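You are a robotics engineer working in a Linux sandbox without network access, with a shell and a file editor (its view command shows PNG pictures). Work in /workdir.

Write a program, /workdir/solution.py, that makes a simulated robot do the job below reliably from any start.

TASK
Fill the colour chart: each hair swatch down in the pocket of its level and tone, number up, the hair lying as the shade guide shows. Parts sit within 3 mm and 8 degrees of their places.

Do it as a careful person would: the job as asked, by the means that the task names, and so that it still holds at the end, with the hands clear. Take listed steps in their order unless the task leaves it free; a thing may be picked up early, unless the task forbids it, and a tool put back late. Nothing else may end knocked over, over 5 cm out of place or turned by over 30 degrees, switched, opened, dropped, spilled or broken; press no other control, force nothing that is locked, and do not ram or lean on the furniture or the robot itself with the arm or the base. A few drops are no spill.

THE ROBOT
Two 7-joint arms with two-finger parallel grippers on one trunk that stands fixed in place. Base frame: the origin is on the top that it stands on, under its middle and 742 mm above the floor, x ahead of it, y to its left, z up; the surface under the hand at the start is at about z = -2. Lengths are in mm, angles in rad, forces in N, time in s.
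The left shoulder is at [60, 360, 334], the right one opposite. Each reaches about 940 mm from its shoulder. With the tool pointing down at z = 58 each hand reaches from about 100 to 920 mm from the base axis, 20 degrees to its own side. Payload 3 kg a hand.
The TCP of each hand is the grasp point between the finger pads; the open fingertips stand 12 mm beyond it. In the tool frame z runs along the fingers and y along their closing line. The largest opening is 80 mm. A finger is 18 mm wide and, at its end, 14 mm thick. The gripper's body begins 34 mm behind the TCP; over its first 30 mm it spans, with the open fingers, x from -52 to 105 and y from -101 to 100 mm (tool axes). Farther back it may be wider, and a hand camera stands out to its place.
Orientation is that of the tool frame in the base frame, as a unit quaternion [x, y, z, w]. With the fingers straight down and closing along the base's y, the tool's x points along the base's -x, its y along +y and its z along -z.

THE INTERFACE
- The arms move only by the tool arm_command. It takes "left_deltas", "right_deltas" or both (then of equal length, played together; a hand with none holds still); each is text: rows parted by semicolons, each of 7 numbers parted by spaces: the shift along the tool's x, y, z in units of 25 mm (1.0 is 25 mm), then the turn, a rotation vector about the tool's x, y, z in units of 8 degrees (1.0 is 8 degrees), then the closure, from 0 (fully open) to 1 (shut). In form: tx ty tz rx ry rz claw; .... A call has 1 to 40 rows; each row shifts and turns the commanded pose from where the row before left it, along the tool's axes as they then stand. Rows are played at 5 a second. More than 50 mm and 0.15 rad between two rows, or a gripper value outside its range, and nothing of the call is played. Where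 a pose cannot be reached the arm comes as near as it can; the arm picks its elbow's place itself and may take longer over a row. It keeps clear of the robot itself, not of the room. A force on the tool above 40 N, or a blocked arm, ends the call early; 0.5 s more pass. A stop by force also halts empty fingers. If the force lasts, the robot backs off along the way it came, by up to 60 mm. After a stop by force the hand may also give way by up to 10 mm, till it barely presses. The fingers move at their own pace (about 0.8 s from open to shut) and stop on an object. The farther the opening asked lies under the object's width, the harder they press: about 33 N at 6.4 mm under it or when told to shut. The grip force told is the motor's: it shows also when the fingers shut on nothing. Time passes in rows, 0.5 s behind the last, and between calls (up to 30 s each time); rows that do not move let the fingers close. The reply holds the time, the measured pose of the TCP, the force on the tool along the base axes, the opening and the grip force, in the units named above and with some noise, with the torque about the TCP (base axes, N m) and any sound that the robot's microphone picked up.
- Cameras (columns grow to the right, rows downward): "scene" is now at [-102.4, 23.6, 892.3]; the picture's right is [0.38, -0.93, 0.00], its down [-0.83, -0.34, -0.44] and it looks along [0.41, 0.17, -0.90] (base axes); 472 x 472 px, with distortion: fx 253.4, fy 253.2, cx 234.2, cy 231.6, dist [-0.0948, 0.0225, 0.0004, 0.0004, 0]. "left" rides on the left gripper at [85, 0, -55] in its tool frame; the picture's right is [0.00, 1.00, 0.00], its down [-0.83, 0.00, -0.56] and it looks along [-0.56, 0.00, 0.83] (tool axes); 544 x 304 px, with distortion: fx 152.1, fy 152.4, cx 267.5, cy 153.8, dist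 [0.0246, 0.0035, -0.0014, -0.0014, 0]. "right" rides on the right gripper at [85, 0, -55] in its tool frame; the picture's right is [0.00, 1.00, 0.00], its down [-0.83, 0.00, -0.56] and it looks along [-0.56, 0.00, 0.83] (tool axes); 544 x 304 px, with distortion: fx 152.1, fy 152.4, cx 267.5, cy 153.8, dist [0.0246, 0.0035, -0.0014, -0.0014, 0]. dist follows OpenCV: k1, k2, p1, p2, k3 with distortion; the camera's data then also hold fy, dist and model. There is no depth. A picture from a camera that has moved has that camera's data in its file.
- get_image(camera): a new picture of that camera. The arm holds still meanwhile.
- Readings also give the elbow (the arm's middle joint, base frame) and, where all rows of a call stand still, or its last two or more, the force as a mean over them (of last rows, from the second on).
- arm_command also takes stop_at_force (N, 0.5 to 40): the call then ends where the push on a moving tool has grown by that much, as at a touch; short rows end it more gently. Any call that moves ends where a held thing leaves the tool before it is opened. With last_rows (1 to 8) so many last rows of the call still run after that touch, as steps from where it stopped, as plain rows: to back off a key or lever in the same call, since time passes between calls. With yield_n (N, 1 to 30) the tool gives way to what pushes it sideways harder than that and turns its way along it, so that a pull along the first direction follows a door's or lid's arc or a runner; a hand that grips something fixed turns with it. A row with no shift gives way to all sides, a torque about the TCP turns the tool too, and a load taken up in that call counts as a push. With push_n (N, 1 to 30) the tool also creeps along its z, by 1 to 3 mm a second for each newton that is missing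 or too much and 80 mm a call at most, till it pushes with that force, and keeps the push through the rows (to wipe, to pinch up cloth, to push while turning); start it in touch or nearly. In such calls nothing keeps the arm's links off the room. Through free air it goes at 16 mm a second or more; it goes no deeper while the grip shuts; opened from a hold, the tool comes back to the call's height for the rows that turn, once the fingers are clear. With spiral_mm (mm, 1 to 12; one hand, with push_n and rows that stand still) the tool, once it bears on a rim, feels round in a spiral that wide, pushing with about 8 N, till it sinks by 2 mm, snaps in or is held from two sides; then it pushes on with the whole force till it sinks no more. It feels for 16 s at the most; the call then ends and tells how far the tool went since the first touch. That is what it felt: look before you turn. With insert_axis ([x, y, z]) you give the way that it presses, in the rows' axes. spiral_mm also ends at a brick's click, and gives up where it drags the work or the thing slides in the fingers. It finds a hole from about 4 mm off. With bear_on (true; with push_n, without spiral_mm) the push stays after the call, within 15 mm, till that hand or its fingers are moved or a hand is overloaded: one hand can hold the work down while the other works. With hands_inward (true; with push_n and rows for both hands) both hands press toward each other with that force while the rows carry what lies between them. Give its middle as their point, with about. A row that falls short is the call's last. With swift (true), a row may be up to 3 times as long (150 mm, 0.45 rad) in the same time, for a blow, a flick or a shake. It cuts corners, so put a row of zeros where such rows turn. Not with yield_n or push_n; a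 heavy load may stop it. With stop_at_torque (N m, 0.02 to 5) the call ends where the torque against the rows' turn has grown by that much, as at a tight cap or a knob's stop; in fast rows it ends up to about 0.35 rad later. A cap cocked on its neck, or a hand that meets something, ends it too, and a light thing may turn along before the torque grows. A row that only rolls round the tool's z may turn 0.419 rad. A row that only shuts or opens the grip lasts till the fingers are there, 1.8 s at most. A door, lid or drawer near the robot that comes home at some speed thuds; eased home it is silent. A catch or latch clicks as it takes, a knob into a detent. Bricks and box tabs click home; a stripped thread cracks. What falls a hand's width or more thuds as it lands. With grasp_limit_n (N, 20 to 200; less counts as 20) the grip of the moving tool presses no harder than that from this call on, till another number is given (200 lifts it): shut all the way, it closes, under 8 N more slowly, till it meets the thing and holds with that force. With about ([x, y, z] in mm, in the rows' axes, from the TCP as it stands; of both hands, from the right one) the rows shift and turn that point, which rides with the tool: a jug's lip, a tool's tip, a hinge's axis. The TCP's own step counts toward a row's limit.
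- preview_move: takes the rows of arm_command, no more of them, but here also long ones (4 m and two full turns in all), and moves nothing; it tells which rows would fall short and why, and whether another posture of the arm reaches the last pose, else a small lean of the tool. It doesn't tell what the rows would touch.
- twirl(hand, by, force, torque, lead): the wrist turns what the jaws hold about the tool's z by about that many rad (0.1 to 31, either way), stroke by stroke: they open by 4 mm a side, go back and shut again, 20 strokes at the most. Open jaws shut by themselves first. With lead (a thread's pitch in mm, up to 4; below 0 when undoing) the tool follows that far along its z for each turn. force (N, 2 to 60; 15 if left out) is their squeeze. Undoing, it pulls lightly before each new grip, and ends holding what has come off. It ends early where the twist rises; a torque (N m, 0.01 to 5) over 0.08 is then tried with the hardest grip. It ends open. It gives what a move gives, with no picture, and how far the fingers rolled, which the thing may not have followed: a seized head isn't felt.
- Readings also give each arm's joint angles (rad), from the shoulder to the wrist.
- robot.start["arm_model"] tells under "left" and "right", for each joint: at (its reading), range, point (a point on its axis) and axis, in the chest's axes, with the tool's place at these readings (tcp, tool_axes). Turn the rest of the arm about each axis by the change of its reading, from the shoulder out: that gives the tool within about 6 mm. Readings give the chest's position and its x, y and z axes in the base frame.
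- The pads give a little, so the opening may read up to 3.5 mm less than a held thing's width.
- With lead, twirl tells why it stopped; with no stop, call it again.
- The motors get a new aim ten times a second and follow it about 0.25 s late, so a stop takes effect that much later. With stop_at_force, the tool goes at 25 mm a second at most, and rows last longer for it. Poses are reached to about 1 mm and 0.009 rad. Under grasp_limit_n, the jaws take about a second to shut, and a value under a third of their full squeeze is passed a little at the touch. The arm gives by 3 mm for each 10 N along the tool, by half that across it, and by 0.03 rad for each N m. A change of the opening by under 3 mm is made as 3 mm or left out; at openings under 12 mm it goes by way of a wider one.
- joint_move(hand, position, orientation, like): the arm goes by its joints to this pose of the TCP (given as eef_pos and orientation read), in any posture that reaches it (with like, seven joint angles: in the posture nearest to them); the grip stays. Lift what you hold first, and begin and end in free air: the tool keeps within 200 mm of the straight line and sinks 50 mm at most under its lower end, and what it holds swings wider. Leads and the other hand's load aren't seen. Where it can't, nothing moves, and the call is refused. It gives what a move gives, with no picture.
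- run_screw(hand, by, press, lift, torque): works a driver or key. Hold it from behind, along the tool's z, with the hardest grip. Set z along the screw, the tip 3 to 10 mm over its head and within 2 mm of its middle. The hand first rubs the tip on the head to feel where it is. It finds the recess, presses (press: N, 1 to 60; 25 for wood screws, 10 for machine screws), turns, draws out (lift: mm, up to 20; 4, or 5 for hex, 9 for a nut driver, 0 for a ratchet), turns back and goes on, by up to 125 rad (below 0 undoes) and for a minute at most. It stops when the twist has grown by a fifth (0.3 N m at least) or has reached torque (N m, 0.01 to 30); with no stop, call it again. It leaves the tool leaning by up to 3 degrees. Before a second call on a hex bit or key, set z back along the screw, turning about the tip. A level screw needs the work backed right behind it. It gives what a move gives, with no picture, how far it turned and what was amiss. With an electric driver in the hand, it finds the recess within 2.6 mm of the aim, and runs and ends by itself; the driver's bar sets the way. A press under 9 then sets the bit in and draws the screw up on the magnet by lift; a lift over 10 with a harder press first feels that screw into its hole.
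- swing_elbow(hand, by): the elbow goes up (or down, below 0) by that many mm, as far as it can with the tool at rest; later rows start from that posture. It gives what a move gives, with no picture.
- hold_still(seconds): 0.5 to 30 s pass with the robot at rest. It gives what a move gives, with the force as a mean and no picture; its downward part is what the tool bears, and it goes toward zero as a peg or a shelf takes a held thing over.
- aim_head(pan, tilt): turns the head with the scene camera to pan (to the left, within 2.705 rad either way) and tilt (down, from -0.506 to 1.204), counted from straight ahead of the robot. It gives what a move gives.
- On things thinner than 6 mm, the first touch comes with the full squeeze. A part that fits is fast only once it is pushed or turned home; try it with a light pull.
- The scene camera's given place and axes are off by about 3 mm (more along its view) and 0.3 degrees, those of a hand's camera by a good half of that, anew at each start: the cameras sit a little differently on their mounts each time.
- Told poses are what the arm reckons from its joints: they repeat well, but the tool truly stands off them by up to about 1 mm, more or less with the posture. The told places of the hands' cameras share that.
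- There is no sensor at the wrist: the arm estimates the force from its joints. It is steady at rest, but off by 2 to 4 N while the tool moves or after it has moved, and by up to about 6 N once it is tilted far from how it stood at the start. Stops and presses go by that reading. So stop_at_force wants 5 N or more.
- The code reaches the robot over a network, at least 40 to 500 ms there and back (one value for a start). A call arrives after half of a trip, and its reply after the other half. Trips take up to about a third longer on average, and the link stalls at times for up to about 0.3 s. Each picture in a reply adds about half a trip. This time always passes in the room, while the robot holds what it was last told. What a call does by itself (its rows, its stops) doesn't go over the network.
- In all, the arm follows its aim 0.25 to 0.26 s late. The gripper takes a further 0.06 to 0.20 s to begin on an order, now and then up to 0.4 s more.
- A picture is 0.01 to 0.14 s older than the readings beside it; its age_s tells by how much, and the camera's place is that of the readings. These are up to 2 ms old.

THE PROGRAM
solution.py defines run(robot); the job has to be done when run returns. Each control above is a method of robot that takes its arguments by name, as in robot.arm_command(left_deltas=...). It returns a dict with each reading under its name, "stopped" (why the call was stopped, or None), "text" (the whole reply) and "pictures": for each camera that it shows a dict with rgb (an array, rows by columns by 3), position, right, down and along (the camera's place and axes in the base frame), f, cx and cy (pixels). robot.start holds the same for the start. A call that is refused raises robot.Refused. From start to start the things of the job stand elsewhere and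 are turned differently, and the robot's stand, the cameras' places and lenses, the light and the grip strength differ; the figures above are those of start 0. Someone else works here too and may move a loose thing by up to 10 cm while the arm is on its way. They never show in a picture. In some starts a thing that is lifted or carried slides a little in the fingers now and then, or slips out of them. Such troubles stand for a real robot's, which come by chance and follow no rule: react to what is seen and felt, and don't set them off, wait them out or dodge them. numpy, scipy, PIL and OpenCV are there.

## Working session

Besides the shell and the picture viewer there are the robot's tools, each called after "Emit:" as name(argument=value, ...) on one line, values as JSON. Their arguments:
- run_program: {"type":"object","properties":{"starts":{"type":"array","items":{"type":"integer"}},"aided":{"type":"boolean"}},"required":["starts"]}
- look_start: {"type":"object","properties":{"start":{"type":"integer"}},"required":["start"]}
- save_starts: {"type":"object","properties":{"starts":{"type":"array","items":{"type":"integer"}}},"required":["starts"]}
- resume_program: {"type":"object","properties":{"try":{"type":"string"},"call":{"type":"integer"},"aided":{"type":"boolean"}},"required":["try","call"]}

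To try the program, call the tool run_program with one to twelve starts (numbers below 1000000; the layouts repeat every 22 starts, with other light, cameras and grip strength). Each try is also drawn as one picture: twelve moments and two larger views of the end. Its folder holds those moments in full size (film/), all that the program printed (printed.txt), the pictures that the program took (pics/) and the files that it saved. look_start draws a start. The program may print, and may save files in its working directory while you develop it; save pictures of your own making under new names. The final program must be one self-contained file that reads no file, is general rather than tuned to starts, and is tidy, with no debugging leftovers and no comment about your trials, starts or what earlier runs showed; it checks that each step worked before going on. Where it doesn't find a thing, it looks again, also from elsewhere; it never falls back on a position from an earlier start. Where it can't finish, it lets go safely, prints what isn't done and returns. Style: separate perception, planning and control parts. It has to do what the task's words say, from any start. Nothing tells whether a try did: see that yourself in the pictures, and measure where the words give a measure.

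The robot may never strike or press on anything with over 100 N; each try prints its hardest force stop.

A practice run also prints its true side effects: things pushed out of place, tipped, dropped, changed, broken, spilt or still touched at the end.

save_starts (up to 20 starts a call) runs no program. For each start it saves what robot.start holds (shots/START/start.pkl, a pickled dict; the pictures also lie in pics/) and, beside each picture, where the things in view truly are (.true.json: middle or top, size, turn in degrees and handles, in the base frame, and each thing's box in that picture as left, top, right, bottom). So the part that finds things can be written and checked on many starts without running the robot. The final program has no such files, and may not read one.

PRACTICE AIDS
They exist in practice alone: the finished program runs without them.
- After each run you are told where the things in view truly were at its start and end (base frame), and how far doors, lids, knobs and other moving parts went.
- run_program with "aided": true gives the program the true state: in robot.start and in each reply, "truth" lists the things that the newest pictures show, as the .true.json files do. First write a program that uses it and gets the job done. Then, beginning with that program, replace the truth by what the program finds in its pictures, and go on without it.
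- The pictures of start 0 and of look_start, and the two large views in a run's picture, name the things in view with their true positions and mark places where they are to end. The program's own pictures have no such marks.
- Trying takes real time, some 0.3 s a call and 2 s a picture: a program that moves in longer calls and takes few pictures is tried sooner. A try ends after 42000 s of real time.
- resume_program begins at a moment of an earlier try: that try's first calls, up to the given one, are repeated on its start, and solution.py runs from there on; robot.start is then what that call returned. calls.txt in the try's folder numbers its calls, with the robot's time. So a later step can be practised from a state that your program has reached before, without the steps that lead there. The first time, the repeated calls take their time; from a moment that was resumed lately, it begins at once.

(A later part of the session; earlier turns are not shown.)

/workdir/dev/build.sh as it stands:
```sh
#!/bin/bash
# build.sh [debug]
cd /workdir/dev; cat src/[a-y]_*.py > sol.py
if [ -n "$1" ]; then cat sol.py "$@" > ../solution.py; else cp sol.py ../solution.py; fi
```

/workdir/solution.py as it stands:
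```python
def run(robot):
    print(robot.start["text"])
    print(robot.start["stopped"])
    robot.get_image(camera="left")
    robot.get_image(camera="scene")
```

```bash
cd /workdir/dev; ./build.sh; ls ../runs/027_start2204 ../runs/027_start2204/pics | head -30; python3 -c "
from PIL import Image
import glob
fs=[f for f in sorted(glob.glob('/workdir/runs/027_start2204/pics/*.png'))]
print(fs[-4:])
a=Image.open([f for f in fs if 'left' in f][-1]).resize((1088,608),Image.LANCZOS)
b=Image.open('/workdir/runs/025_start2204/pics/375_left.png').resize((1088,608),Image.LANCZOS)
c=Image.new('RGB',(1088,1216));c.paste(b,(0,0));c.paste(a,(0,608));c.save('/workdir/tmp/x.png')
"; cat src/c_*.py
```

```text
../runs/027_start2204:
calls.txt
film
film.png
pics
printed.txt
solution.py

../runs/027_start2204/pics:
378_left.json
378_left.png
379_scene.json
379_scene.png
['/workdir/runs/027_start2204/pics/378_left.png', '/workdir/runs/027_start2204/pics/379_scene.png']
# ----------------------------------------------------------------------------
# Planning
# ----------------------------------------------------------------------------

LIFT = 42.0
ROW_LENGTH, ROW_TURN = 36.0, 0.12
RELEASE_GAP = 8.0
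EASY, HARD = 4.0, 20.0
RELAY_COST, FAILURE_COST, CHANGE_COST = 2.0, 2.5, 1.5
SLIDE_COSTS = {"tug": 5.0, "push": 6.0, "drag": 11.0}
RUN_UP, LONGEST_SLIDE = 3.5, 90
TURN_PITCHES = np.radians((-27, 44))
MOST_STRAY = 130.0
JOINT_MARGIN = 0.06
ROBOT_MARGIN = 16.0
GUIDE_MARGIN = 9.0
BODY_MARGIN = 4.0
FINGER_MARGIN = 1.0
NEIGHBOURHOOD = 45.0
HAND_BOXES = (
    ((-22, -102, -115), (22, 102, -33)),
    ((77, -16, -78), (107, 16, -46)),
    ((20, -6, -97), (80, 6, -62)),
    ((-55, -17, -79), (-22, 17, -41)),
)


def pointing_down(heading, lean=(0, 0, 0)):
    """Tool orientation with the camera side toward a heading, then leaned about the base axes."""
    return pose_of(turn=lean) @ level_pose(0, 0, 0, heading) @ pose_of(turn=(np.pi, 0, 0))


def pitched(heading, pitch):
    """Tool orientation with the camera side toward a heading, then turned about the closing line."""
    return pointing_down(heading) @ pose_of(turn=np.multiply.outer(pitch, (0, 1, 0)))


def heading_and_lean(tools):
    axis = np.cross(-UP, tools[..., :3, 2])
    lean = unit(axis) * np.arctan2(length(axis), -tools[..., 2, 2])[..., None]
    upright = pose_of(turn=-lean) @ tools
    return np.arctan2(upright[..., 1, 0], upright[..., 0, 0]), lean


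def finger_boxes(opening):
    boxes = []
    for side in (-1, 1):
        for half, near, far, z0, z1 in ((9, 0, 14, -6, FINGERTIP), (10, 4, 21, -18, -6), (11, 10, 27, -34, -18)):
            y0, y1 = sorted((side * (opening / 2 + near), side * (opening / 2 + far)))
            boxes.append(((-half, y0, z0), (half, y1, z1)))
    return boxes


class Arm:
    """Kinematics of one arm, and balls that cover its links."""

    def __init__(self, model, chest):
        self.zero = np.array(model["at"])
        self.low, self.high = np.array(model["range"]).T + np.array([[JOINT_MARGIN], [-JOINT_MARGIN]])
        self.points = transform(chest, model["point"])
        self.axes = unit(np.array(model["axis"]) @ chest[:3, :3].T)
        self.tool_at_zero = chest @ pose_from_axes(model["tcp"], model["tool_axes"])
        self.shoulder = self.points[0]
        self.sense = np.sign(self.axes[0, 2])
        self.twists = np.zeros((7, 4, 4))
        self.twists[:, :3, :3] = np.cross(np.eye(3), self.axes[:, None])
        self.twists[:, :3, 3] = np.cross(self.points, self.axes)
        self.links, self.centres, self.radii = (np.array(column) for column in zip(*self.link_balls()))
        foot = [(0, 0, z, 79) for z in range(15, 300, 30)] + [(-85, 0, 20, 62), (-45, -25, 5, 57), (-45, 25, 5, 57)]
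        self.foot = np.array(foot) + (*self.shoulder[:2], 0, 0)

    def link_balls(self):
        _, shoulder, upper, elbow, wrist, _, flange = self.points
        forearm = self.sense * self.axes[4]
        aside = self.sense * self.axes[5]
        back = -self.tool_at_zero[:3, 2]
        balls = [(1, shoulder + d * self.axes[1], 60) for d in (-70, 0, 70)]
        balls += [(1, shoulder + share * (upper - shoulder), 60) for share in (0.3, 0.55, 0.8)]
        balls += [(3, elbow + d * self.axes[3], 60) for d in (-55, 55)]
        balls += [(4, wrist - d * forearm, 58) for d in (330, 270, 210)]
        balls += [(4, wrist - d * forearm + 75 * aside, 40) for d in (140, 70)]
        balls += [(4, wrist + d * aside, 55) for d in (0, 75)]
        balls += [(5, flange + d * back, 48) for d in (40, 70, 105, 145)]
        return balls

    def motions(self, joints):
        """How each link has moved from the model's posture, for a stack of postures."""
        angles = (joints - self.zero)[..., None, None]
        steps = np.eye(4) + np.sin(angles) * self.twists + (1 - np.cos(angles)) * (self.twists @ self.twists)
        return np.stack(list(itertools.accumulate(np.moveaxis(steps, -3, 0), np.matmul)), -3)

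    def tool(self, joints):
        return self.motions(joints)[..., -1, :, :] @ self.tool_at_zero

    def balls(self, joints):
        return transform(self.motions(joints)[..., self.links, :, :], self.centres[:, None])[..., 0, :]

    def hull(self, joints):
        """Balls (x, y, z, radius) round the links and the gripper."""
        gripper = transform(self.tool(joints), [(0, -65, -70), (0, 65, -70), (65, 0, -70), (0, 0, -35)])
        return np.vstack([with_radius(self.balls(joints), self.radii), with_radius(gripper, 55)])

    def bearing(self, tools):
        reach = place_of(tools) - self.shoulder
        return np.arctan2(reach[..., 1], reach[..., 0])

    def wound_heading(self, tool, joints):
        """The tool's heading, counted on through the turns that the last joint has made."""
        expected = self.bearing(tool) + np.pi - self.sense * joints[6]
        return expected + wrapped(heading_and_lean(tool)[0] - expected)

    def solve(self, tools, headings=None):
        """Postures with the elbow up for a stack of tool poses, and which of them reach."""
        bearing = self.bearing(tools)
        joints = np.tile([0, 0.3, 0, 2.2, 0, np.pi - 2.5, 0], (len(tools), 1))
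        joints[:, 0] = self.sense * bearing
        if headings is None:
            middle = (self.low[6] + self.high[6]) / 2
            joints[:, 6] = middle + wrapped(self.sense * (bearing + np.pi - heading_and_lean(tools)[0]) - middle)
        else:
            joints[:, 6] = self.sense * (bearing + np.pi - headings)
        for pull in [0.4] * 16 + [0.0] * 8:
            joints, error = self.approach(joints, tools, pull)
        return joints, error < 0.004

    def approach(self, joints, tools, pull=0.0):
        """One least-squares step toward the tool poses, with a pull toward the usual posture."""
        scale = 300.0
        motions = self.motions(joints)
        now = motions[:, -1] @ self.tool_at_zero
        turn = Rotation.from_matrix(tools[:, :3, :3] @ now[:, :3, :3].transpose(0, 2, 1)).as_rotvec()
        error = np.hstack([(place_of(tools) - place_of(now)) / scale, turn])
        axes = (motions[..., :3, :3] @ self.axes[..., None])[..., 0]
        levers = place_of(now)[:, None] - transform(motions, self.points[:, None])[:, :, 0]
        columns = np.concatenate([np.cross(axes, levers) / scale, axes], -1)
        jacobian = columns.transpose(0, 2, 1)
        wish = -pull * joints * (0, 0, 1, 0, 0.5, 0, 0)
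        wish += 2 * pull * (np.clip(joints, self.low + 0.15, self.high - 0.15) - joints)
        missing = error[..., None] - jacobian @ wish[..., None]
        step = wish + (columns @ np.linalg.solve(jacobian @ columns + 1e-3 * np.eye(6), missing))[..., 0]
        return np.clip(joints + step / np.maximum(1, length(step) / 0.6)[:, None], self.low, self.high), length(error)

    def track(self, joints, tools):
        """The postures along a path when the joints move as little as they can, as the robot's do."""
        postures = [joints[None]]
        for tool in np.repeat(tools, 2, 0):
            postures.append(self.approach(postures[-1], tool[None])[0])
        return np.vstack(postures[2::2])

    def strain(self, joints):
        """How awkward postures are: 0 for an easy one."""
        near_limit = np.maximum(0, 0.25 - np.minimum(joints - self.low, self.high - joints)).sum(-1)
        stretched = np.maximum(0, 1.0 - joints[..., 3])
        return 4 * near_limit + 2 * stretched + 0.7 * abs(joints[..., 2]) + 0.4 * abs(joints[..., 4])

    def rest_poses(self):
        """High over the arm's own side, out of the other arm's way and of the scene camera's view."""
        bearings = self.sense * np.arange(-0.1, 0.9, 0.1)
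        return moved(level_pose(0, 0, 0, bearings) @ moved(pointing_down(np.pi), (310, 0, 160)), self.shoulder)


def swatch_points(count):
    """Points on the block and a little over the hair, with so many along each edge."""
    shares = np.linspace(-1, 1, count)
    block = grid(10 * shares, 8 * shares, (0, BLOCK_HEIGHT))
    side, y = grid(shares, np.linspace(-48, -8, 2 * count - 2, endpoint=False)).T
    hair = [side * np.interp(y, (-48, -38, -8), (12.5, 12, 7)), y, np.interp(y, (-48, -38, -8), (6, 10, 14.5))]
    return np.vstack([block, np.column_stack(hair)])


def hair_surface():
    y, z, wide, thick = HAIR_SECTIONS.T
    return np.vstack([np.column_stack([wide * np.cos(a), y, z + thick * np.sin(a)]) for a in np.arange(12) * np.pi / 6])


SWATCH_POINTS, HAIR_SURFACE = swatch_points(3), hair_surface()
RIM_POINTS = grid((-14, 0, 14), (-12, 0, 12), [RIM_HEIGHT - FINGER_MARGIN])
POST_BALLS = np.array([(20 - 0.2 * max(z, 100), 0, z, 25) for z in range(60, 900, 20)])
POST_FOOT = np.array([(48 * np.cos(a), 48 * np.sin(a), z, 15) for a in np.arange(-2, 2.1, 0.25) for z in (10, 40)])


def with_radius(points, radius):
    return np.column_stack([points, np.broadcast_to(radius, len(points))])


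class Room:
    """What one arm has to keep clear of."""

    def __init__(self, arm, other_arm, other_joints, scene, swatches):
        chart, guide = scene.chart, scene.guide
        self.arm, self.table, self.chart, self.guide = arm, scene.table, chart, guide
        self.robot = np.vstack([POST_BALLS, other_arm.foot, other_arm.hull(other_joints)]) + (0, 0, 0, ROBOT_MARGIN)
        self.own_foot = arm.foot + (0, 0, 0, ROBOT_MARGIN)
        self.feet = np.vstack([arm.foot, other_arm.foot]) + (0, 0, 0, ROBOT_MARGIN + BODY_MARGIN)
        slope = np.linspace(0, 1, 24)[:, None] * (0, GUIDE_DEPTH, GUIDE_HEIGHT)
        half = np.array([GUIDE_WIDTH / 2, 0, 0])
        top = slope[-1] + np.linspace(-1, 1, 30)[:, None] * half
        edges = transform(guide, np.vstack([slope - half, slope + half, top]))
        low = [transform(pose, SWATCH_POINTS) for pose in swatches]
        low += [transform(chart.pocket(shade), RIM_POINTS) for shade in SHADES]
        self.things = np.vstack([with_radius(edges, GUIDE_MARGIN), with_radius(np.vstack(low), 0), POST_FOOT])

    def tall_distance(self, points):
        """Distance from the shade guide and the walls."""
        x, y, z = np.moveaxis(transform(inverse(self.guide), points), -1, 0)
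        face = (z * GUIDE_DEPTH - y * GUIDE_HEIGHT) / np.hypot(GUIDE_DEPTH, GUIDE_HEIGHT)
        guide = np.maximum.reduce([face, abs(x) - GUIDE_WIDTH / 2, z - GUIDE_HEIGHT]) - GUIDE_MARGIN
        return np.minimum(guide, self.table.wall_distance(points))

    def fixture_distance(self, points):
        on_chart = transform(inverse(self.chart.pose), points)
        chart = np.minimum(box_distance(on_chart, BOARD_BOX), box_distance(on_chart, TABS_BOX))
        return np.minimum(chart, self.tall_distance(points))

    def surface_distance(self, points):
        return np.minimum(self.fixture_distance(points), points[..., 2] - self.chart.table + FINGER_MARGIN)

    def ground_slack(self, swatches):
        """Free table round swatches that lie at these poses."""
        points = transform(swatches, SWATCH_POINTS * (1, 1, 0) + UP)
        low = self.things[self.things[:, 2] < self.chart.table + 30]
        things = ball_distance(points[..., :2], low[:, [0, 1, 3]])
        edge = self.table.edge_distance(points) - 40
        return np.minimum.reduce([things, self.fixture_distance(points), edge]).min(-1)

    def open_ground(self):
        """Places on the table, before the robot, that are far from everything tall."""
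        points = transform(self.chart.pose, grid(span(440, 20), span(320, 20), [1]))
        robot = np.vstack([self.robot, self.own_foot, POST_FOOT])
        discs = robot[robot[:, 2] < 100][:, [0, 1, 3]]
        space = np.minimum(ball_distance(points[:, :2], discs), self.tall_distance(points))
        bare = (self.fixture_distance(points) > 30) & ~self.chart.lies_under(points)
        return points[bare & (space > 110) & (points[:, 0] > 150)]

    def box_slack(self, frames, boxes, balls, reach):
        """Least gap between boxes that ride on the frames and the room."""
        places = place_of(frames)
        balls = balls[box_distance(balls[:, :3], (places.min(0), places.max(0))) < reach + balls[:, 3]]
        local = transform(inverse(frames), balls[:, :3])
        gaps = [(box_distance(local, box) - balls[:, 3]).min(-1, initial=99) for box in boxes]
        outer = np.vstack([corners(box) for box in boxes])
        return np.minimum.reduce(gaps + [self.surface_distance(transform(frames, outer)).min(-1)])

    def finger_slack(self, tools, opening):
        return self.box_slack(tools, finger_boxes(opening), np.vstack([self.things, self.feet]), 100) - FINGER_MARGIN

    def load_slack(self, swatches):
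        return self.box_slack(swatches, (BLOCK_BOX, HAIR_BOX), self.things, 70) - BODY_MARGIN

    def body_slack(self, tools, joints):
        """Room to spare for the gripper's body and the arm's links."""
        arm = self.arm
        hand = self.box_slack(tools, HAND_BOXES, np.vstack([self.things, self.robot, self.own_foot]), 190) - BODY_MARGIN
        balls = arm.balls(joints)
        upper, wrist, moving = arm.links <= 1, arm.links >= 4, slice(3, None)
        local = transform(inverse(tools), balls[:, upper])
        gaps = [box_distance(local, box) - arm.radii[upper] - ROBOT_MARGIN for box in HAND_BOXES]
        gaps += [self.tall_distance(balls[:, moving]) - arm.radii[moving] - 10]
        gaps += [ball_distance(balls[:, moving], self.robot) - arm.radii[moving]]
        gaps += [ball_distance(balls[:, wrist], self.own_foot) - arm.radii[wrist]]
        return np.minimum(hand, np.hstack(gaps).min(-1))

    def intrusion(self, tools):
        """How far the gripper comes into the space of the post's plate."""
        (_, right, bottom), (front, left, top) = POST_PLATE
        plate = grid(np.linspace(20, front, 5), np.linspace(right, left, 5), (bottom, top))
        local = transform(inverse(tools), plate)
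        inside = np.minimum.reduce([box_distance(local, box) for box in HAND_BOXES]) < BODY_MARGIN
        return (inside * (front + 10 - plate[:, 0])).max(-1)

    def judge(self, tools, opening):
        """Cost of standing at each tool pose: infinite where the arm can't."""
        costs = np.full(len(tools), np.inf)
        fingers = self.finger_slack(tools, opening)
        able = np.flatnonzero(fingers > 0)
        if len(able):
            joints, reached = self.arm.solve(tools[able])
            body = self.body_slack(tools[able], joints)
            cost = self.arm.strain(joints) + np.maximum(0, 15 - body) / 8 + self.intrusion(tools[able]) / 2
            costs[able] = np.where(reached & (body > 0), cost, np.inf)
        return costs


@dataclass(eq=False)
class Grasp:
    """The tool's pose in a swatch's frame, the width it meets there and the opening to come with.

    turn is how far the tool pitches before it lets go again.
< truncated lines 303-482 >
...ast first."""
    return np.argsort(costs)[:np.isfinite(costs).sum()]


class Planner:
    """Chooses what to do next, with which hand and from where to look."""

    def __init__(self, arms, scene):
        self.arms, self.scene = arms, scene
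        self.failures = {hand: [] for hand in HANDS}
        self.seating = {}
        self.rests = {hand: self.rest_pose(arm) for hand, arm in arms.items()}
        self.rest_joints = {hand: arm.solve(self.rests[hand][None])[0][0] for hand, arm in arms.items()}

    def rest_pose(self, arm):
        poses = arm.rest_poses()
        return poses[np.minimum(self.scene.table.wall_distance(place_of(poses)), 125).argmax()]

    def room(self, hand, without=None, other_joints=None, also=()):
        other = other_hand(hand)
        swatches = [swatch.pose for swatch in self.scene.swatches if swatch is not without] + list(also)
        joints = self.rest_joints[other] if other_joints is None else other_joints
        return Room(self.arms[hand], self.arms[other], joints, self.scene, swatches)

    def seating_costs(self, hand, swatch):
        if (hand, swatch.shade) not in self.seating:
            chart = self.scene.chart
            room = self.room(hand, swatch, also=[chart.pocket(shade) for shade in SHADES if shade != swatch.shade])
            costs = visit_costs(room, chart.pocket(swatch.shade), GRASPS, BLOCK_WIDTH + RELEASE_GAP)
            self.seating[hand, swatch.shade] = costs[0]
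        return self.seating[hand, swatch.shade]

    def taking_costs(self, hand, swatch, poses, grasps):
        """Cost of each grasp (columns) at each pose (rows); it is higher near what has failed before."""
        costs = visit_costs(self.room(hand, swatch), poses, grasps) + [grasp.cost for grasp in grasps]
        for failed in self.failures[hand]:
            change = inverse(failed) @ tools_for(poses, grasps)
            likeness = 0.2 + 0.8 * np.exp(6 * (np.trace(change, axis1=-2, axis2=-1) - 4))
            costs += FAILURE_COST * likeness * np.exp(-(length(place_of(change)) / 20) ** 2)
        return costs

    def note_failure(self, move):
        self.failures[move.hand].append(move.swatch.pose @ move.grasp.tool)

    def onward_costs(self, swatch, poses, count=len(GRASPS)):
        """Cost of the next handling of a swatch that is left at each of these poses."""
        if tilt_of(poses[0]) > OVERTURNED:
            grasps = fitting(turning_grasps(poses[0], self.scene.chart.table))
        else:
            grasps = carrying_grasps(poses[0], GRASPS[:count])
        costs = [np.full(len(poses), HARD)]
        for hand in HANDS if grasps else ():
            seating = np.minimum(self.seating_costs(hand, swatch)[:count], 2 * RELAY_COST) if swatch.level else 0
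            costs.append((self.taking_costs(hand, swatch, poses, grasps) + seating).min(1))
        return np.min(costs, 0)

    def pocket_free(self, swatch):
        """Whether no other swatch lies astray on the chart at or beside this one's pocket."""
        seated = Swatch(self.scene.chart.pocket(swatch.shade))
        ends = [BLOCK_MIDDLE, (0, -40, 4)]
        others = [transform(other.pose, ends) for other in self.scene.astray() if other is not swatch]
        return all(seated.distance(block) > NEIGHBOURHOOD and seated.distance(hair) > 28 for block, hair in others)

    def insertion(self, hand, swatch):
        costs = self.taking_costs(hand, swatch, swatch.pose, GRASPS)[0] + self.seating_costs(hand, swatch)
        return Move(costs.min(), "insert", swatch, hand, GRASPS[costs.argmin()], self.scene.chart.pocket(swatch.shade))

    def free_places(self, room, near, count=24):
        """Swatch poses on bare table, the nearest first."""
        chart = self.scene.chart
        points = transform(chart.pose, grid(span(440, 40), span(320, 40), [0]))
        places = []
        for point in points[np.argsort(length(points - near) + 0.5 * length(points - place_of(chart.pose)))]:
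            poses = level_pose(*point, np.arange(8) * np.pi / 4) @ shift(y=20)
            if room.ground_slack(poses[:1]) > 20:
                places.append(poses[room.ground_slack(poses) > 20])
                if len(places) == count:
                    break
        return np.vstack(places)

    def lay_downs(self, hand, swatch, grasp, near):
        """Moves that leave a swatch where one of the hands can take it on, the best first."""
        room = self.room(hand, swatch)
        height = room.chart.table + (0 if swatch.level else 3)
        places = rested(self.free_places(room, near) @ turned(swatch.pose, grasp), height)
        costs = visit_costs(room, places, [grasp])[:, 0] + self.onward_costs(swatch, places, 2)
        costs += length(place_of(places) - near) / 500
        return [Move(costs[i], "relay", swatch, hand, grasp, places[i]) for i in ranked(costs)]

    def relay(self, hand, swatch, grasps):
        """Take the swatch with the best of these grasps, and put it down where it is easier to handle."""
        grasps = fitting(grasps)
        taking = self.taking_costs(hand, swatch, swatch.pose, grasps)[0] if grasps else [np.inf]
        if np.isinf(min(taking)):
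            return Move(np.inf)
        move = cheapest(self.lay_downs(hand, swatch, grasps[taking.argmin()], place_of(swatch.pose)))
        return replace(move, cost=move.cost + taking.min() + RELAY_COST)

    def lanes(self, swatch):
        """The directions in which there is free table to slide a swatch: cost, direction and the poses on the way."""
        room = self.room(HANDS[0], swatch)
        least = min(5.0, room.ground_slack(swatch.pose[None])[0] - 1)
        distances, open_ground = np.arange(10, 210, 10), room.open_ground()
        for direction in np.arange(24) * np.pi / 12:
            lane = swatch.pose @ pose_of(distances[:, None] * (np.cos(direction), np.sin(direction), 0))
            free = (np.minimum.accumulate(room.ground_slack(lane)) > least).sum()
            stops = [stop for stop in (2, 5, 8, 13, 19) if stop < free]
            if stops:
                swerved = (lane[stops, None] @ level_pose(0, -10, 0, span(0.6, 0.6)) @ shift(y=10)).reshape(-1, 4, 4)
                costs = self.onward_costs(swatch, swerved, 6).reshape(len(stops), -1).mean(1) / 2
                costs += length(place_of(lane[stops, None]) - open_ground).min(1) / 20 + distances[stops] / 70
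                yield costs.min(), direction, lane[:min(stops[costs.argmin()] + 1, LONGEST_SLIDE // 10)]

    def slide(self, swatch):
        """Tug, push or drag the swatch toward where it can be taken."""
        best = Move(np.inf)

        @functools.cache
        def best_starts(hand, grasps):
            costs = self.taking_costs(hand, swatch, swatch.pose, grasps)[0]
            return {grasps[i]: costs[i] for i in ranked(costs)[:8]}

        for cost, direction, lane in sorted(self.lanes(swatch), key=lambda lane: lane[0]):
            for (kind, grasps), hand in itertools.product(slide_ways(direction), HANDS):
                starts = cost + SLIDE_COSTS[kind] < best.cost and best_starts(hand, tuple(grasps))
                if starts:
                    ways = visit_costs(self.room(hand, swatch), lane[::-2], list(starts)).max(0)
                    for (grasp, start), way in zip(starts.items(), ways):
                        total = cost + SLIDE_COSTS[kind] + 0.7 * start + 0.3 * way
                        best = cheapest([best, Move(total, kind, swatch, hand, grasp, lane[-1])])
        return best

    def best_move(self, swatches, active):
        """The easy swatches go first, which makes room round the hard ones."""
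        scene = self.scene
        ready = [swatch for swatch in swatches if swatch.level and not scene.seated(swatch)]
        moves = [self.insertion(hand, swatch) for hand in HANDS for swatch in ready if self.pocket_free(swatch)]
        easy = [move for move in moves if move.cost < EASY]
        if easy:
            return min(easy, key=lambda move: move.cost + CHANGE_COST * (move.hand != active))
        for swatch in swatches:
            on_table = not scene.seated(swatch) and swatch not in scene.astray()
            turns = turning_grasps(swatch.pose, scene.chart.table) if on_table else []
            ways = [self.relay(hand, swatch, turns) for hand in HANDS]
            if cheapest(ways).kind is None:
                ways = [self.relay(hand, swatch, carrying_grasps(swatch.pose, GRASPS + SPARE_GRASPS)) for hand in HANDS]
            moves += ways + ([self.slide(swatch)] if on_table and swatch.level else [])
        return cheapest(moves)

    def next_move(self, swatches, active):
        """What lies astray on the chart is cleared first, if need be by lifting its neighbours out of their pockets."""
        scene = self.scene
        astray = scene.astray()
        neighbours = [[other] for swatch in astray
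                      for other in scene.near(block_middle(swatch.pose), NEIGHBOURHOOD) if other not in astray]
        for group in (astray, *neighbours, scene.loose()):
            move = self.best_move([swatch for swatch in group if swatch in swatches], active)
            if move.kind:
                break
        return move

    def stands_over(self, move):
        """Where to look from before taking a swatch: the camera over it if there is room, then the fingers."""
        hover = moved(move.swatch.pose @ move.grasp.tool, LIFT * UP)
        aside = (place_of(move.swatch.pose) - transform(hover, [CAMERA_PLACE])[0]) * (1, 1, 0)
        way = moved(hover, np.linspace(0, 0.9, 7)[:, None] * aside)
        costs = self.room(move.hand).judge(way, move.grasp.opening)
        clear = way[np.maximum.accumulate(costs) < costs[0] + 1]
        return [clear[-1], hover] if len(clear) > 2 and length(aside) > 30 else [hover]

    def chart_outlooks(self):
        """Tool poses from which a hand camera sees the whole chart with its headings."""
        places = [(-20, -65, 180), (-20, -30, 205), (-40, -90, 160), (10, -50, 230)]
        return [self.scene.chart.pose @ moved(pointing_down(-np.pi / 2), place) for place in places]

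    def outlooks(self, point, height, tools, earlier=()):
        """Hands and tool poses from which to look at a point, the best first.

        tools are where the hands are now; the direction is to differ from those of earlier views.
        """
        sideways = (0, -height - 40, height + 40) if earlier else (0,)
        headings = np.arange(12) * np.pi / 6
        heading, pitch, ahead, aside, far = grid(headings, span(0.6, 0.3), (65, 20), sideways, (1, 1.4)).T
        poses = moved(pitched(heading, pitch), point) @ pose_of(-np.column_stack([ahead, aside, height * far]))
        directions = unit(transform(poses, [CAMERA_PLACE])[:, 0] - point)
        poor = 4 * (1 - directions[:, 2]) + 2 * (far - 1) + abs(pitch)
        for view in earlier:
            poor += 6 * np.exp(-(length(directions - unit(place_of(view.pose) - point)) / 0.7) ** 2)
        poor[place_of(poses)[:, 2] < point[2] + LIFT] = np.inf
        choices = []
        for hand, tool in tools.items():
            way = length(place_of(poses) - place_of(tool)) / 400 + abs(wrapped(heading - heading_and_lean(tool)[0])) / 3
            costs = self.room(hand).judge(poses, FULL_OPENING) + poor + way
            choices += [(costs[i], hand, poses[i]) for i in ranked(costs)[:3]]
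        return [choice[1:] for choice in sorted(choices, key=lambda choice: choice[0])]


def tools_at(states):
    """Tool poses from rows of x, y, z, wound heading and the leans about x and y."""
    lean = np.concatenate([states[..., 4:], np.zeros_like(states[..., :1])], -1)
    return moved(pointing_down(states[..., 3], lean), states[..., :3])


def state_of(arm, tool, joints):
    return np.r_[place_of(tool), arm.wound_heading(tool, joints), heading_and_lean(tool)[1][:2]]


def rows_needed(change):
    return np.hypot(length(change[..., :3]) / ROW_LENGTH, length(change[..., 3:]) / ROW_TURN)


def states_between(start, goal, density=1):
    return np.linspace(start, goal, int(density * rows_needed(goal - start)) + 2)[1:]


def via_states(start, goal, count=40):
    """States that a detour may pass: near its two ends and scattered between them."""
    random = np.random.default_rng(0)
    shares = np.r_[np.zeros((count, 6)), np.ones((count, 6)), random.random((2 * count, 2)).repeat(3, 1)]
    states = start + shares * (goal - start)
    spread = random.uniform(40, 260, (len(states), 1))
    states[:, :3] += spread * random.uniform((-1, -1, -0.5), (1, 1, 1), (len(states), 3))
    states[:, 2] = np.maximum(states[:, 2], min(start[2], goal[2]))
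    states[2 * count:, 4:] = 0
    return states


def routes(room, tool, joints, goal_tool, opening, held=None):
    """Clear ways to a tool pose, as stacks of poses and of their usual postures, the shortest first."""
    arm = room.arm
    ends = np.array([state_of(arm, tool, joints), state_of(arm, goal_tool, arm.solve(goal_tool[None])[0][0])])

    def slacks(states):
        tools = tools_at(states)
        postures, reached = arm.solve(tools, states[:, 3])
        fingers, body = room.finger_slack(tools, opening) - 12, room.body_slack(tools, postures) - 4
        load = [] if held is None else [room.load_slack(tools @ held)]
        return np.array([reached - 0.5, fingers, body, -room.intrusion(tools), *load])

    allowed = np.minimum(slacks(ends).min(1, keepdims=True), 0) - 0.3
    nodes = np.vstack([ends, via_states(*ends)])
    nodes = nodes[(slacks(nodes) > allowed).all(0)]
    costs = rows_needed(nodes[:, None] - nodes) + 1

    @functools.cache
    def clear(a, b):
        return (slacks(states_between(nodes[a], nodes[b], 2)) > allowed).all()

    for _ in range(400):
        distances, towards_goal = dijkstra(costs, indices=1, return_predecessors=True)
        if np.isinf(distances[0]):
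            return
        path = [0]
        while path[-1] != 1:
            path.append(towards_goal[path[-1]])
        legs = list(zip(path, path[1:]))
        blocked = next((leg for leg in legs if not clear(*leg)), None)
        if blocked is None:
            states = np.vstack([ends[:1]] + [states_between(nodes[a], nodes[b]) for a, b in legs])
            yield tools_at(states), arm.solve(tools_at(states), states[:, 3])[0]
            blocked = max(legs, key=lambda leg: costs[leg])
        costs[blocked] = costs[blocked[::-1]] = 0
        for node in set(blocked) - {0, 1}:
            costs[node] *= 1.15
            costs[:, node] *= 1.15


def safe_stretch(room, joints, tools, postures):
    """Index of the last pose of a route before the elbow, left to itself, strays too far from its usual place."""
    tracked = room.arm.track(joints, tools)
    stray = length(room.arm.balls(tracked) - room.arm.balls(postures)).max(1)
    least_slack = np.minimum(room.body_slack(tools, postures) - 3, 5)
    safe = (room.body_slack(tools, tracked) > least_slack) & (stray < MOST_STRAY)
    return int(np.cumprod(safe[1:]).sum())
```

View /workdir/tmp/x.png

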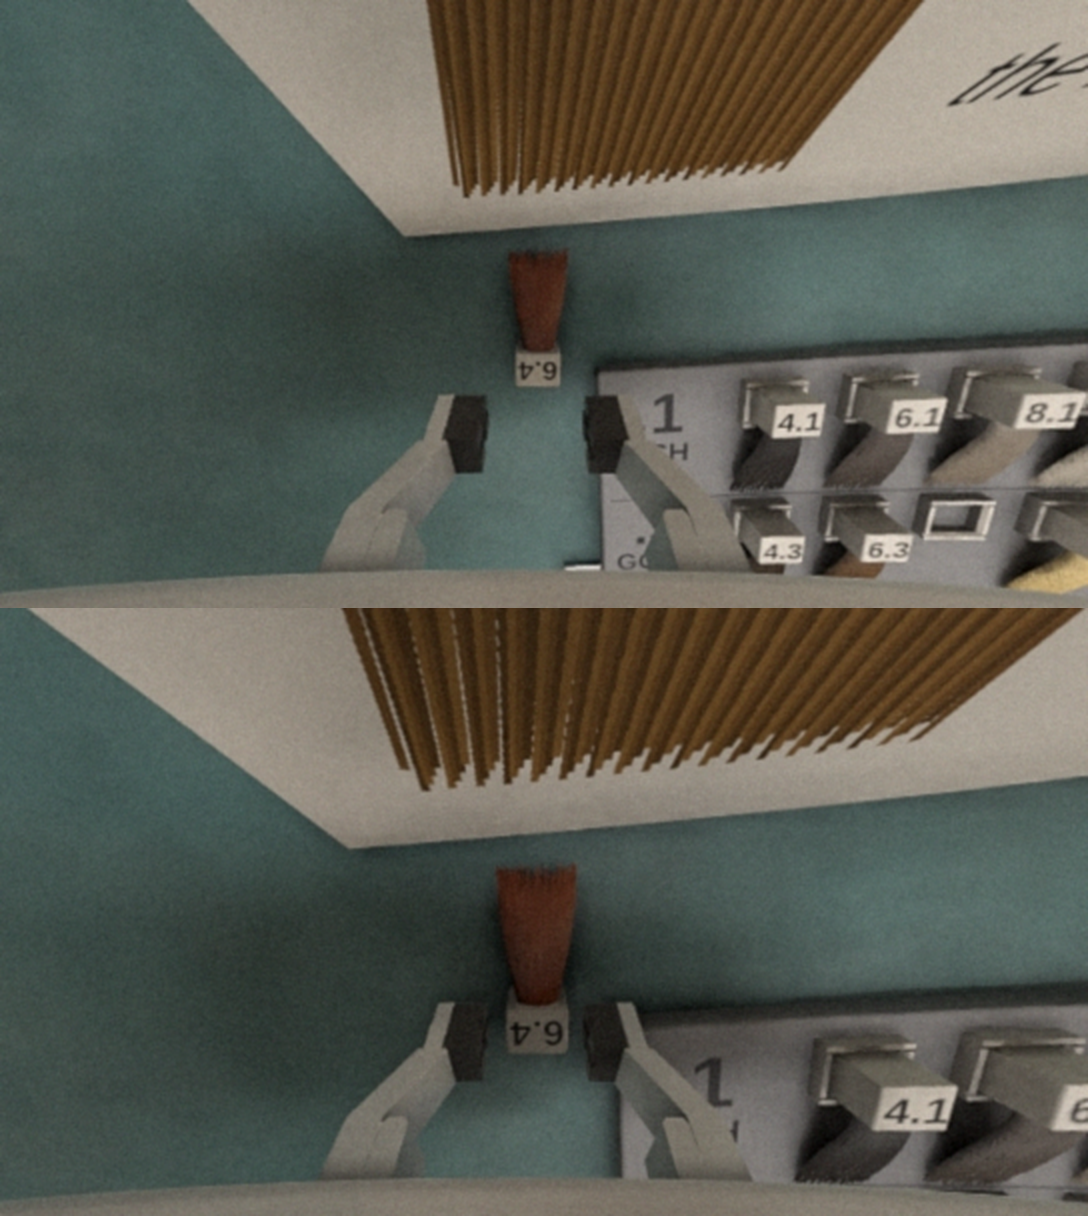

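```bash
cd /workdir/dev; sed -n 298,485p src/c_*.py
```

```text
def tip_over(point, heading, pitch, depth):
    """Tool pose whose fingers reach down to a point's height, their middle over it at a depth from the tips."""
    height = depth * np.cos(pitch) + 9 * abs(np.sin(pitch))
    return moved(pitched(heading, pitch), point + height * UP) @ shift(z=depth - FINGERTIP)


def block_grasp(pitch, heading, clearance=RIM_HEIGHT + 1.5, aside=0.0):
    """The fingers on two faces of the block, their tips at a clearance over its base; the angles are in degrees."""
    tool = tip_over(clearance * UP, np.radians(heading), np.radians(pitch), FINGERTIP - 3) @ shift(aside)
    cost = abs(pitch) / 19 + 0.5 * (heading > 0) + 0.3 * (clearance - RIM_HEIGHT - 1.5) + abs(aside) / 5
    return Grasp(tool, BLOCK_WIDTH if heading % 180 else BLOCK_DEPTH, BLOCK_WIDTH + 12, cost)


GRASPS = [block_grasp(*angles) for angles in grid((0, -12, 12, -24, 20, -33), (-90, 90))]
SPARE_GRASPS = [block_grasp(*values) for values in np.vstack([
    grid([0], (-90, 0, 90, 180), (6.5, 11.5, 14.5), (0, -7, 7)),
    grid((-12, 12, -24, 20, 32, 44), (0, 180), [14.5], [0]),
    grid((32, 44), (-90, 90), [6.5], [0]),
])]


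def gap_to(tool, points, boxes):
    """Least distance of points from boxes that ride on the tool."""
    return min(box_distance(transform(inverse(tool), points), box).min() for box in boxes)


def clears_palm(tool):
    return gap_to(tool, SWATCH_POINTS, HAND_BOXES) > 3


def fitting(grasps):
    """Those of the grasps that keep the swatch out of the palm and its hair from under the fingers."""
    return [grasp for grasp in grasps
            if clears_palm(grasp.tool) and gap_to(grasp.tool, HAIR_SURFACE, finger_boxes(grasp.width)) > 0]


def carrying_grasps(pose, grasps):
    """These grasps, made from above for a swatch that lies any way up."""
    frame = inverse(pose) @ levelled(pose)
    tolerance = 2 if tilt_of(pose) < TILTED else 5
    return [replace(grasp, tool=frame @ grasp.tool, tolerance=tolerance) for grasp in grasps]


def turning_grasps(pose, floor):
    """Grasps along an overturned swatch's length, with which a swing of the wrist rolls it toward number up.

    One that lies on its side is taken by its ends; upside down, its block stands free over the hair.
    """
    local = inverse(moved(levelled(pose), (floor - levelled(pose)[2, 3]) * UP)) @ pose
    if tilt_of(pose) > np.pi - OVERTURNED:
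        point, width, opening = np.array([0, -2, 10.5]), BLOCK_DEPTH, BLOCK_DEPTH + 18
    else:
        ends = transform(local, SWATCH_POINTS)[:, 1]
        point = np.array([transform(local, [(0, -20, 6)])[0, 0], (ends.min() + ends.max()) / 2, 4])
        width, opening = np.ptp(ends), np.ptp(ends) + 12
    grasps = [Grasp(inverse(local) @ tip_over(point, heading, first, 5), width, opening, abs(first), 5, last - first)
              for heading in (0, np.pi) for first, last in itertools.permutations(TURN_PITCHES)]
    return [grasp for grasp in grasps if tilt_of(turned(pose, grasp)) < tilt_of(pose) - 0.6]


def rested(poses, height):
    """Swatch poses raised or lowered until they touch a surface."""
    lowest = transform(poses, np.vstack([corners(BLOCK_BOX), HAIR_SURFACE]))[..., 2].min(-1)
    return moved(poses, (height - lowest)[..., None] * UP)


def turned(pose, grasp):
    """How a swatch lies, in its levelled frame, when the grasp lets go of it."""
    pose = pose @ grasp.tool @ pose_of(turn=(0, grasp.turn, 0)) @ inverse(grasp.tool)
    return inverse(levelled(pose)) @ pose


def finger_offsets(opening):
    return (-opening / 2 - 6, opening / 2 + 6) if opening else (0,)


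@functools.cache
def tuggers():
    """Ways to pinch a swatch by its block or the root of its hair, to draw it over the table."""
    ways = np.vstack([
        grid((0, -8, -15, -21), (0, -15, -26, 20, 32, 44), (-90, 90), (0, -20, 20)),
        grid([0], (-15, -26, 32, 45), (-90, 90), (-35, 35)),
        grid([-29], (32, 45), [90], (0, -20, 20)),
    ])
    grasps = []
    for y, pitch, flank, slant in ways:
        tool = tip_over(np.array([0, y, 2.5]), *np.radians((flank + slant, pitch)), 4)
        if clears_palm(tool):
            grasps.append(Grasp(tool, BLOCK_WIDTH, BLOCK_WIDTH + 20, (abs(pitch) + abs(slant) - y) / 30))
    return grasps


@functools.cache
def pushers(direction, opening):
    """Ways to set the shut fingers, or one of the open ones, behind a swatch to push it in a direction of its frame."""
    ahead = np.array([np.cos(direction), np.sin(direction), 0])
    outline = np.vstack([swatch_points(5) * (1, 1, share) for share in (0.3, 1)])
    angles = np.radians(grid((0, -15, -26, 20, 35, 45), (-90, 90), (0, -25, 25)))
    against_hair_tip = ahead[1] > 0.85
    grasps = []
    for side, (pitch, flank, slant) in itertools.product(finger_offsets(opening), () if against_hair_tip else angles):
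        tool = tip_over(np.array([0, -10, 3.5]), direction + flank + slant, pitch, 6.4) @ shift(y=side)
        tools = moved(tool, -np.arange(15, 90, 1.5)[:, None] * ahead)
        local = transform(inverse(tools), outline)
        clear = np.min([box_distance(local, box).min(1) for box in finger_boxes(opening)], 0) > RUN_UP
        if clear.any():
            grasps.append(Grasp(tools[clear][0], 0, opening, 2 * abs(pitch) + abs(slant) + 0.5 * (opening > 0)))
    return grasps


@functools.cache
def draggers(opening):
    """Ways to press a fingertip on the root of a swatch's hair, where it can be drawn along without tipping."""
    angles = np.radians(grid(range(0, 360, 15), (0, -20, -33, 30, 44, 52)))
    block = grid(span(10, 2), span(8, 2), [BLOCK_HEIGHT + 3])
    on_hair = ((0, -19, 13), (0, -24, 12))
    grasps = []
    for point, side, (heading, pitch) in itertools.product(on_hair, finger_offsets(opening), angles):
        tool = moved(pitched(heading, pitch), point) @ shift(9 * np.sign(pitch), side, -FINGERTIP)
        if gap_to(tool, block, finger_boxes(opening)) > 1 and clears_palm(tool):
            grasps.append(Grasp(tool, 0, opening, 2 * abs(pitch) + 0.5 * (opening > 0) - point[1] / 20))
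    return grasps


def slide_ways(direction):
    """The kinds of slide, each with grasps of one opening."""
    ways = [("tug", tuggers())] + [("push", pushers(direction, opening)) for opening in (0, FULL_OPENING)]
    return [way for way in ways + [("drag", draggers(opening)) for opening in (0, FULL_OPENING)] if way[1]]


def squeezed(held, grasp):
    """A swatch's pose in the tool's frame once the closing fingers have centred and aligned it."""
    error = held @ grasp.tool
    return pose_of(place_of(error) * (1, 0, 1), turn_between(np.eye(4), error) * (0, 1, 0)) @ inverse(grasp.tool)


def tools_for(swatches, grasps):
    """The tool's pose for each grasp (columns) at each swatch pose (rows)."""
    return np.reshape(swatches, (-1, 1, 4, 4)) @ np.array([grasp.tool for grasp in grasps])


def visit_costs(room, swatches, grasps, opening=None):
    """Cost of coming down with each grasp to each swatch pose and going up again."""
    tools = tools_for(swatches, grasps).reshape(-1, 4, 4)
    opening = opening or grasps[0].opening
    costs = room.judge(tools, opening)
    able = np.isfinite(costs)
    if able.any():
        costs[able] = np.maximum(costs[able], room.judge(moved(tools[able], LIFT * UP), opening))
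    return costs.reshape(-1, len(grasps))


@dataclass
class Move:
    """One handling of a swatch: how it is taken and where it is left."""

    cost: float
    kind: str = None
    swatch: Swatch = None
    hand: str = None
    grasp: Grasp = None
    target: np.ndarray = None


def cheapest(moves):
    return min([Move(np.inf), *moves], key=lambda move: move.cost)


def ranked(costs):
    """Indices of the finite costs, the least first."""
    return np.argsort(costs)[:np.isfinite(costs).sum()]


class Planner:
    """Chooses what to do next, with which hand and from where to look."""

    def __init__(self, arms, scene):
        self.arms, self.scene = arms, scene
        self.failures = {hand: [] for hand in HANDS}
        self.seating = {}
        self.rests = {hand: self.rest_pose(arm) for hand, arm in arms.items()}
        self.rest_joints = {hand: arm.solve(self.rests[hand][None])[0][0] for hand, arm in arms.items()}

    def rest_pose(self, arm):
        poses = arm.rest_poses()
        return poses[np.minimum(self.scene.table.wall_distance(place_of(poses)), 125).argmax()]
```

```bash
cd /workdir/dev; sed -n 1,70p src/a_*.py
```

```text
"""Fill the colour chart: every hair swatch into the pocket of its level and tone.

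The head camera finds the table, the chart and the shade guide; the hand cameras read the
chart's headings and the swatches' numbers. Each swatch is taken by its block and pressed
into its pocket, number up and the hair toward the chart's level edge, as the guide shows.
One that lies in a tight place, or has fallen over, is first slid, moved or turned.

Parts of this file: geometry, perception, planning, control and the job itself.
Poses are 4 x 4 matrices in the base frame; lengths are in mm and angles in rad.
Table, chart, guide and swatch frames have x to the right of their print, y away from
the reader and z up. A swatch's origin is under the middle of its block, and its
hair points along -y.
"""
import collections
import contextlib
import functools
import itertools
from dataclasses import dataclass, replace

import cv2
import numpy as np
from scipy import ndimage
from scipy.optimize import least_squares, linear_sum_assignment
from scipy.sparse.csgraph import dijkstra
from scipy.spatial.transform import Rotation

# ----------------------------------------------------------------------------
# Geometry
# ----------------------------------------------------------------------------

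HANDS = ("left", "right")
LEVELS = ("4", "6", "8", "10")
TONES = (".1", ".3", ".4", ".6")
SHADES = tuple(level + tone for tone in TONES for level in LEVELS)

BLOCK_WIDTH, BLOCK_DEPTH, BLOCK_HEIGHT = 20.0, 16.0, 18.0
BLOCK_BOX = ((-10, -8, 0), (10, 8, BLOCK_HEIGHT))
HAIR_BOX = ((-12.5, -48, 0), (12.5, -8, 14))
SWATCH_BOX = ((-10, -46, 0), (10, 8, BLOCK_HEIGHT))
BLOCK_MIDDLE = np.array([0, 0, BLOCK_HEIGHT / 2])
# Elliptic sections of the hair: y, height of the middle, half width and half thickness.
HAIR_SECTIONS = np.array([
    (-9, 11, 7, 3), (-18, 10.5, 8.8, 2.8), (-27, 8.5, 10.5, 2.4), (-36, 6, 11.7, 2), (-45, 3, 12.3, 1.4),
])

BOARD_HEIGHT, RIM_HEIGHT = 10.0, 5.0
COLUMN_X = 46.0 * np.array([-1.5, -0.5, 0.5, 1.5])
ROW_Y = 69.0 * np.array([1.5, 0.5, -0.5, -1.5])
BOARD_BOX = ((-148.5, -181, 0), (104, 122.5, BOARD_HEIGHT))
TABS_BOX = ((-167, -26, 0), (122, -4, 5))

GUIDE_WIDTH, GUIDE_DEPTH, GUIDE_HEIGHT = 420.0, 193.0, 265.0
GUIDE_BOX = ((-GUIDE_WIDTH / 2, 0, 0), (GUIDE_WIDTH / 2, GUIDE_DEPTH, GUIDE_HEIGHT))

SIDE_GAP, DESK_CLUTTER = 35.0, 250.0

FINGERTIP = 12.4
FULL_OPENING = 80.0
CAMERA_PLACE = (85.0, 0.0, -55.0)
ARM_PLATES = (((-110, 255, -15), (165, 465, 0)), ((-110, -465, -15), (165, -255, 0)))
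POST_FOOT_BOX = ((-55, -55, 0), (55, 55, 55))
POST_PLATE = ((-120, -28, 87), (87, 28, 105))

UP = np.array([0.0, 0.0, 1.0])


def other_hand(hand):
    return HANDS[1 - HANDS.index(hand)]
```

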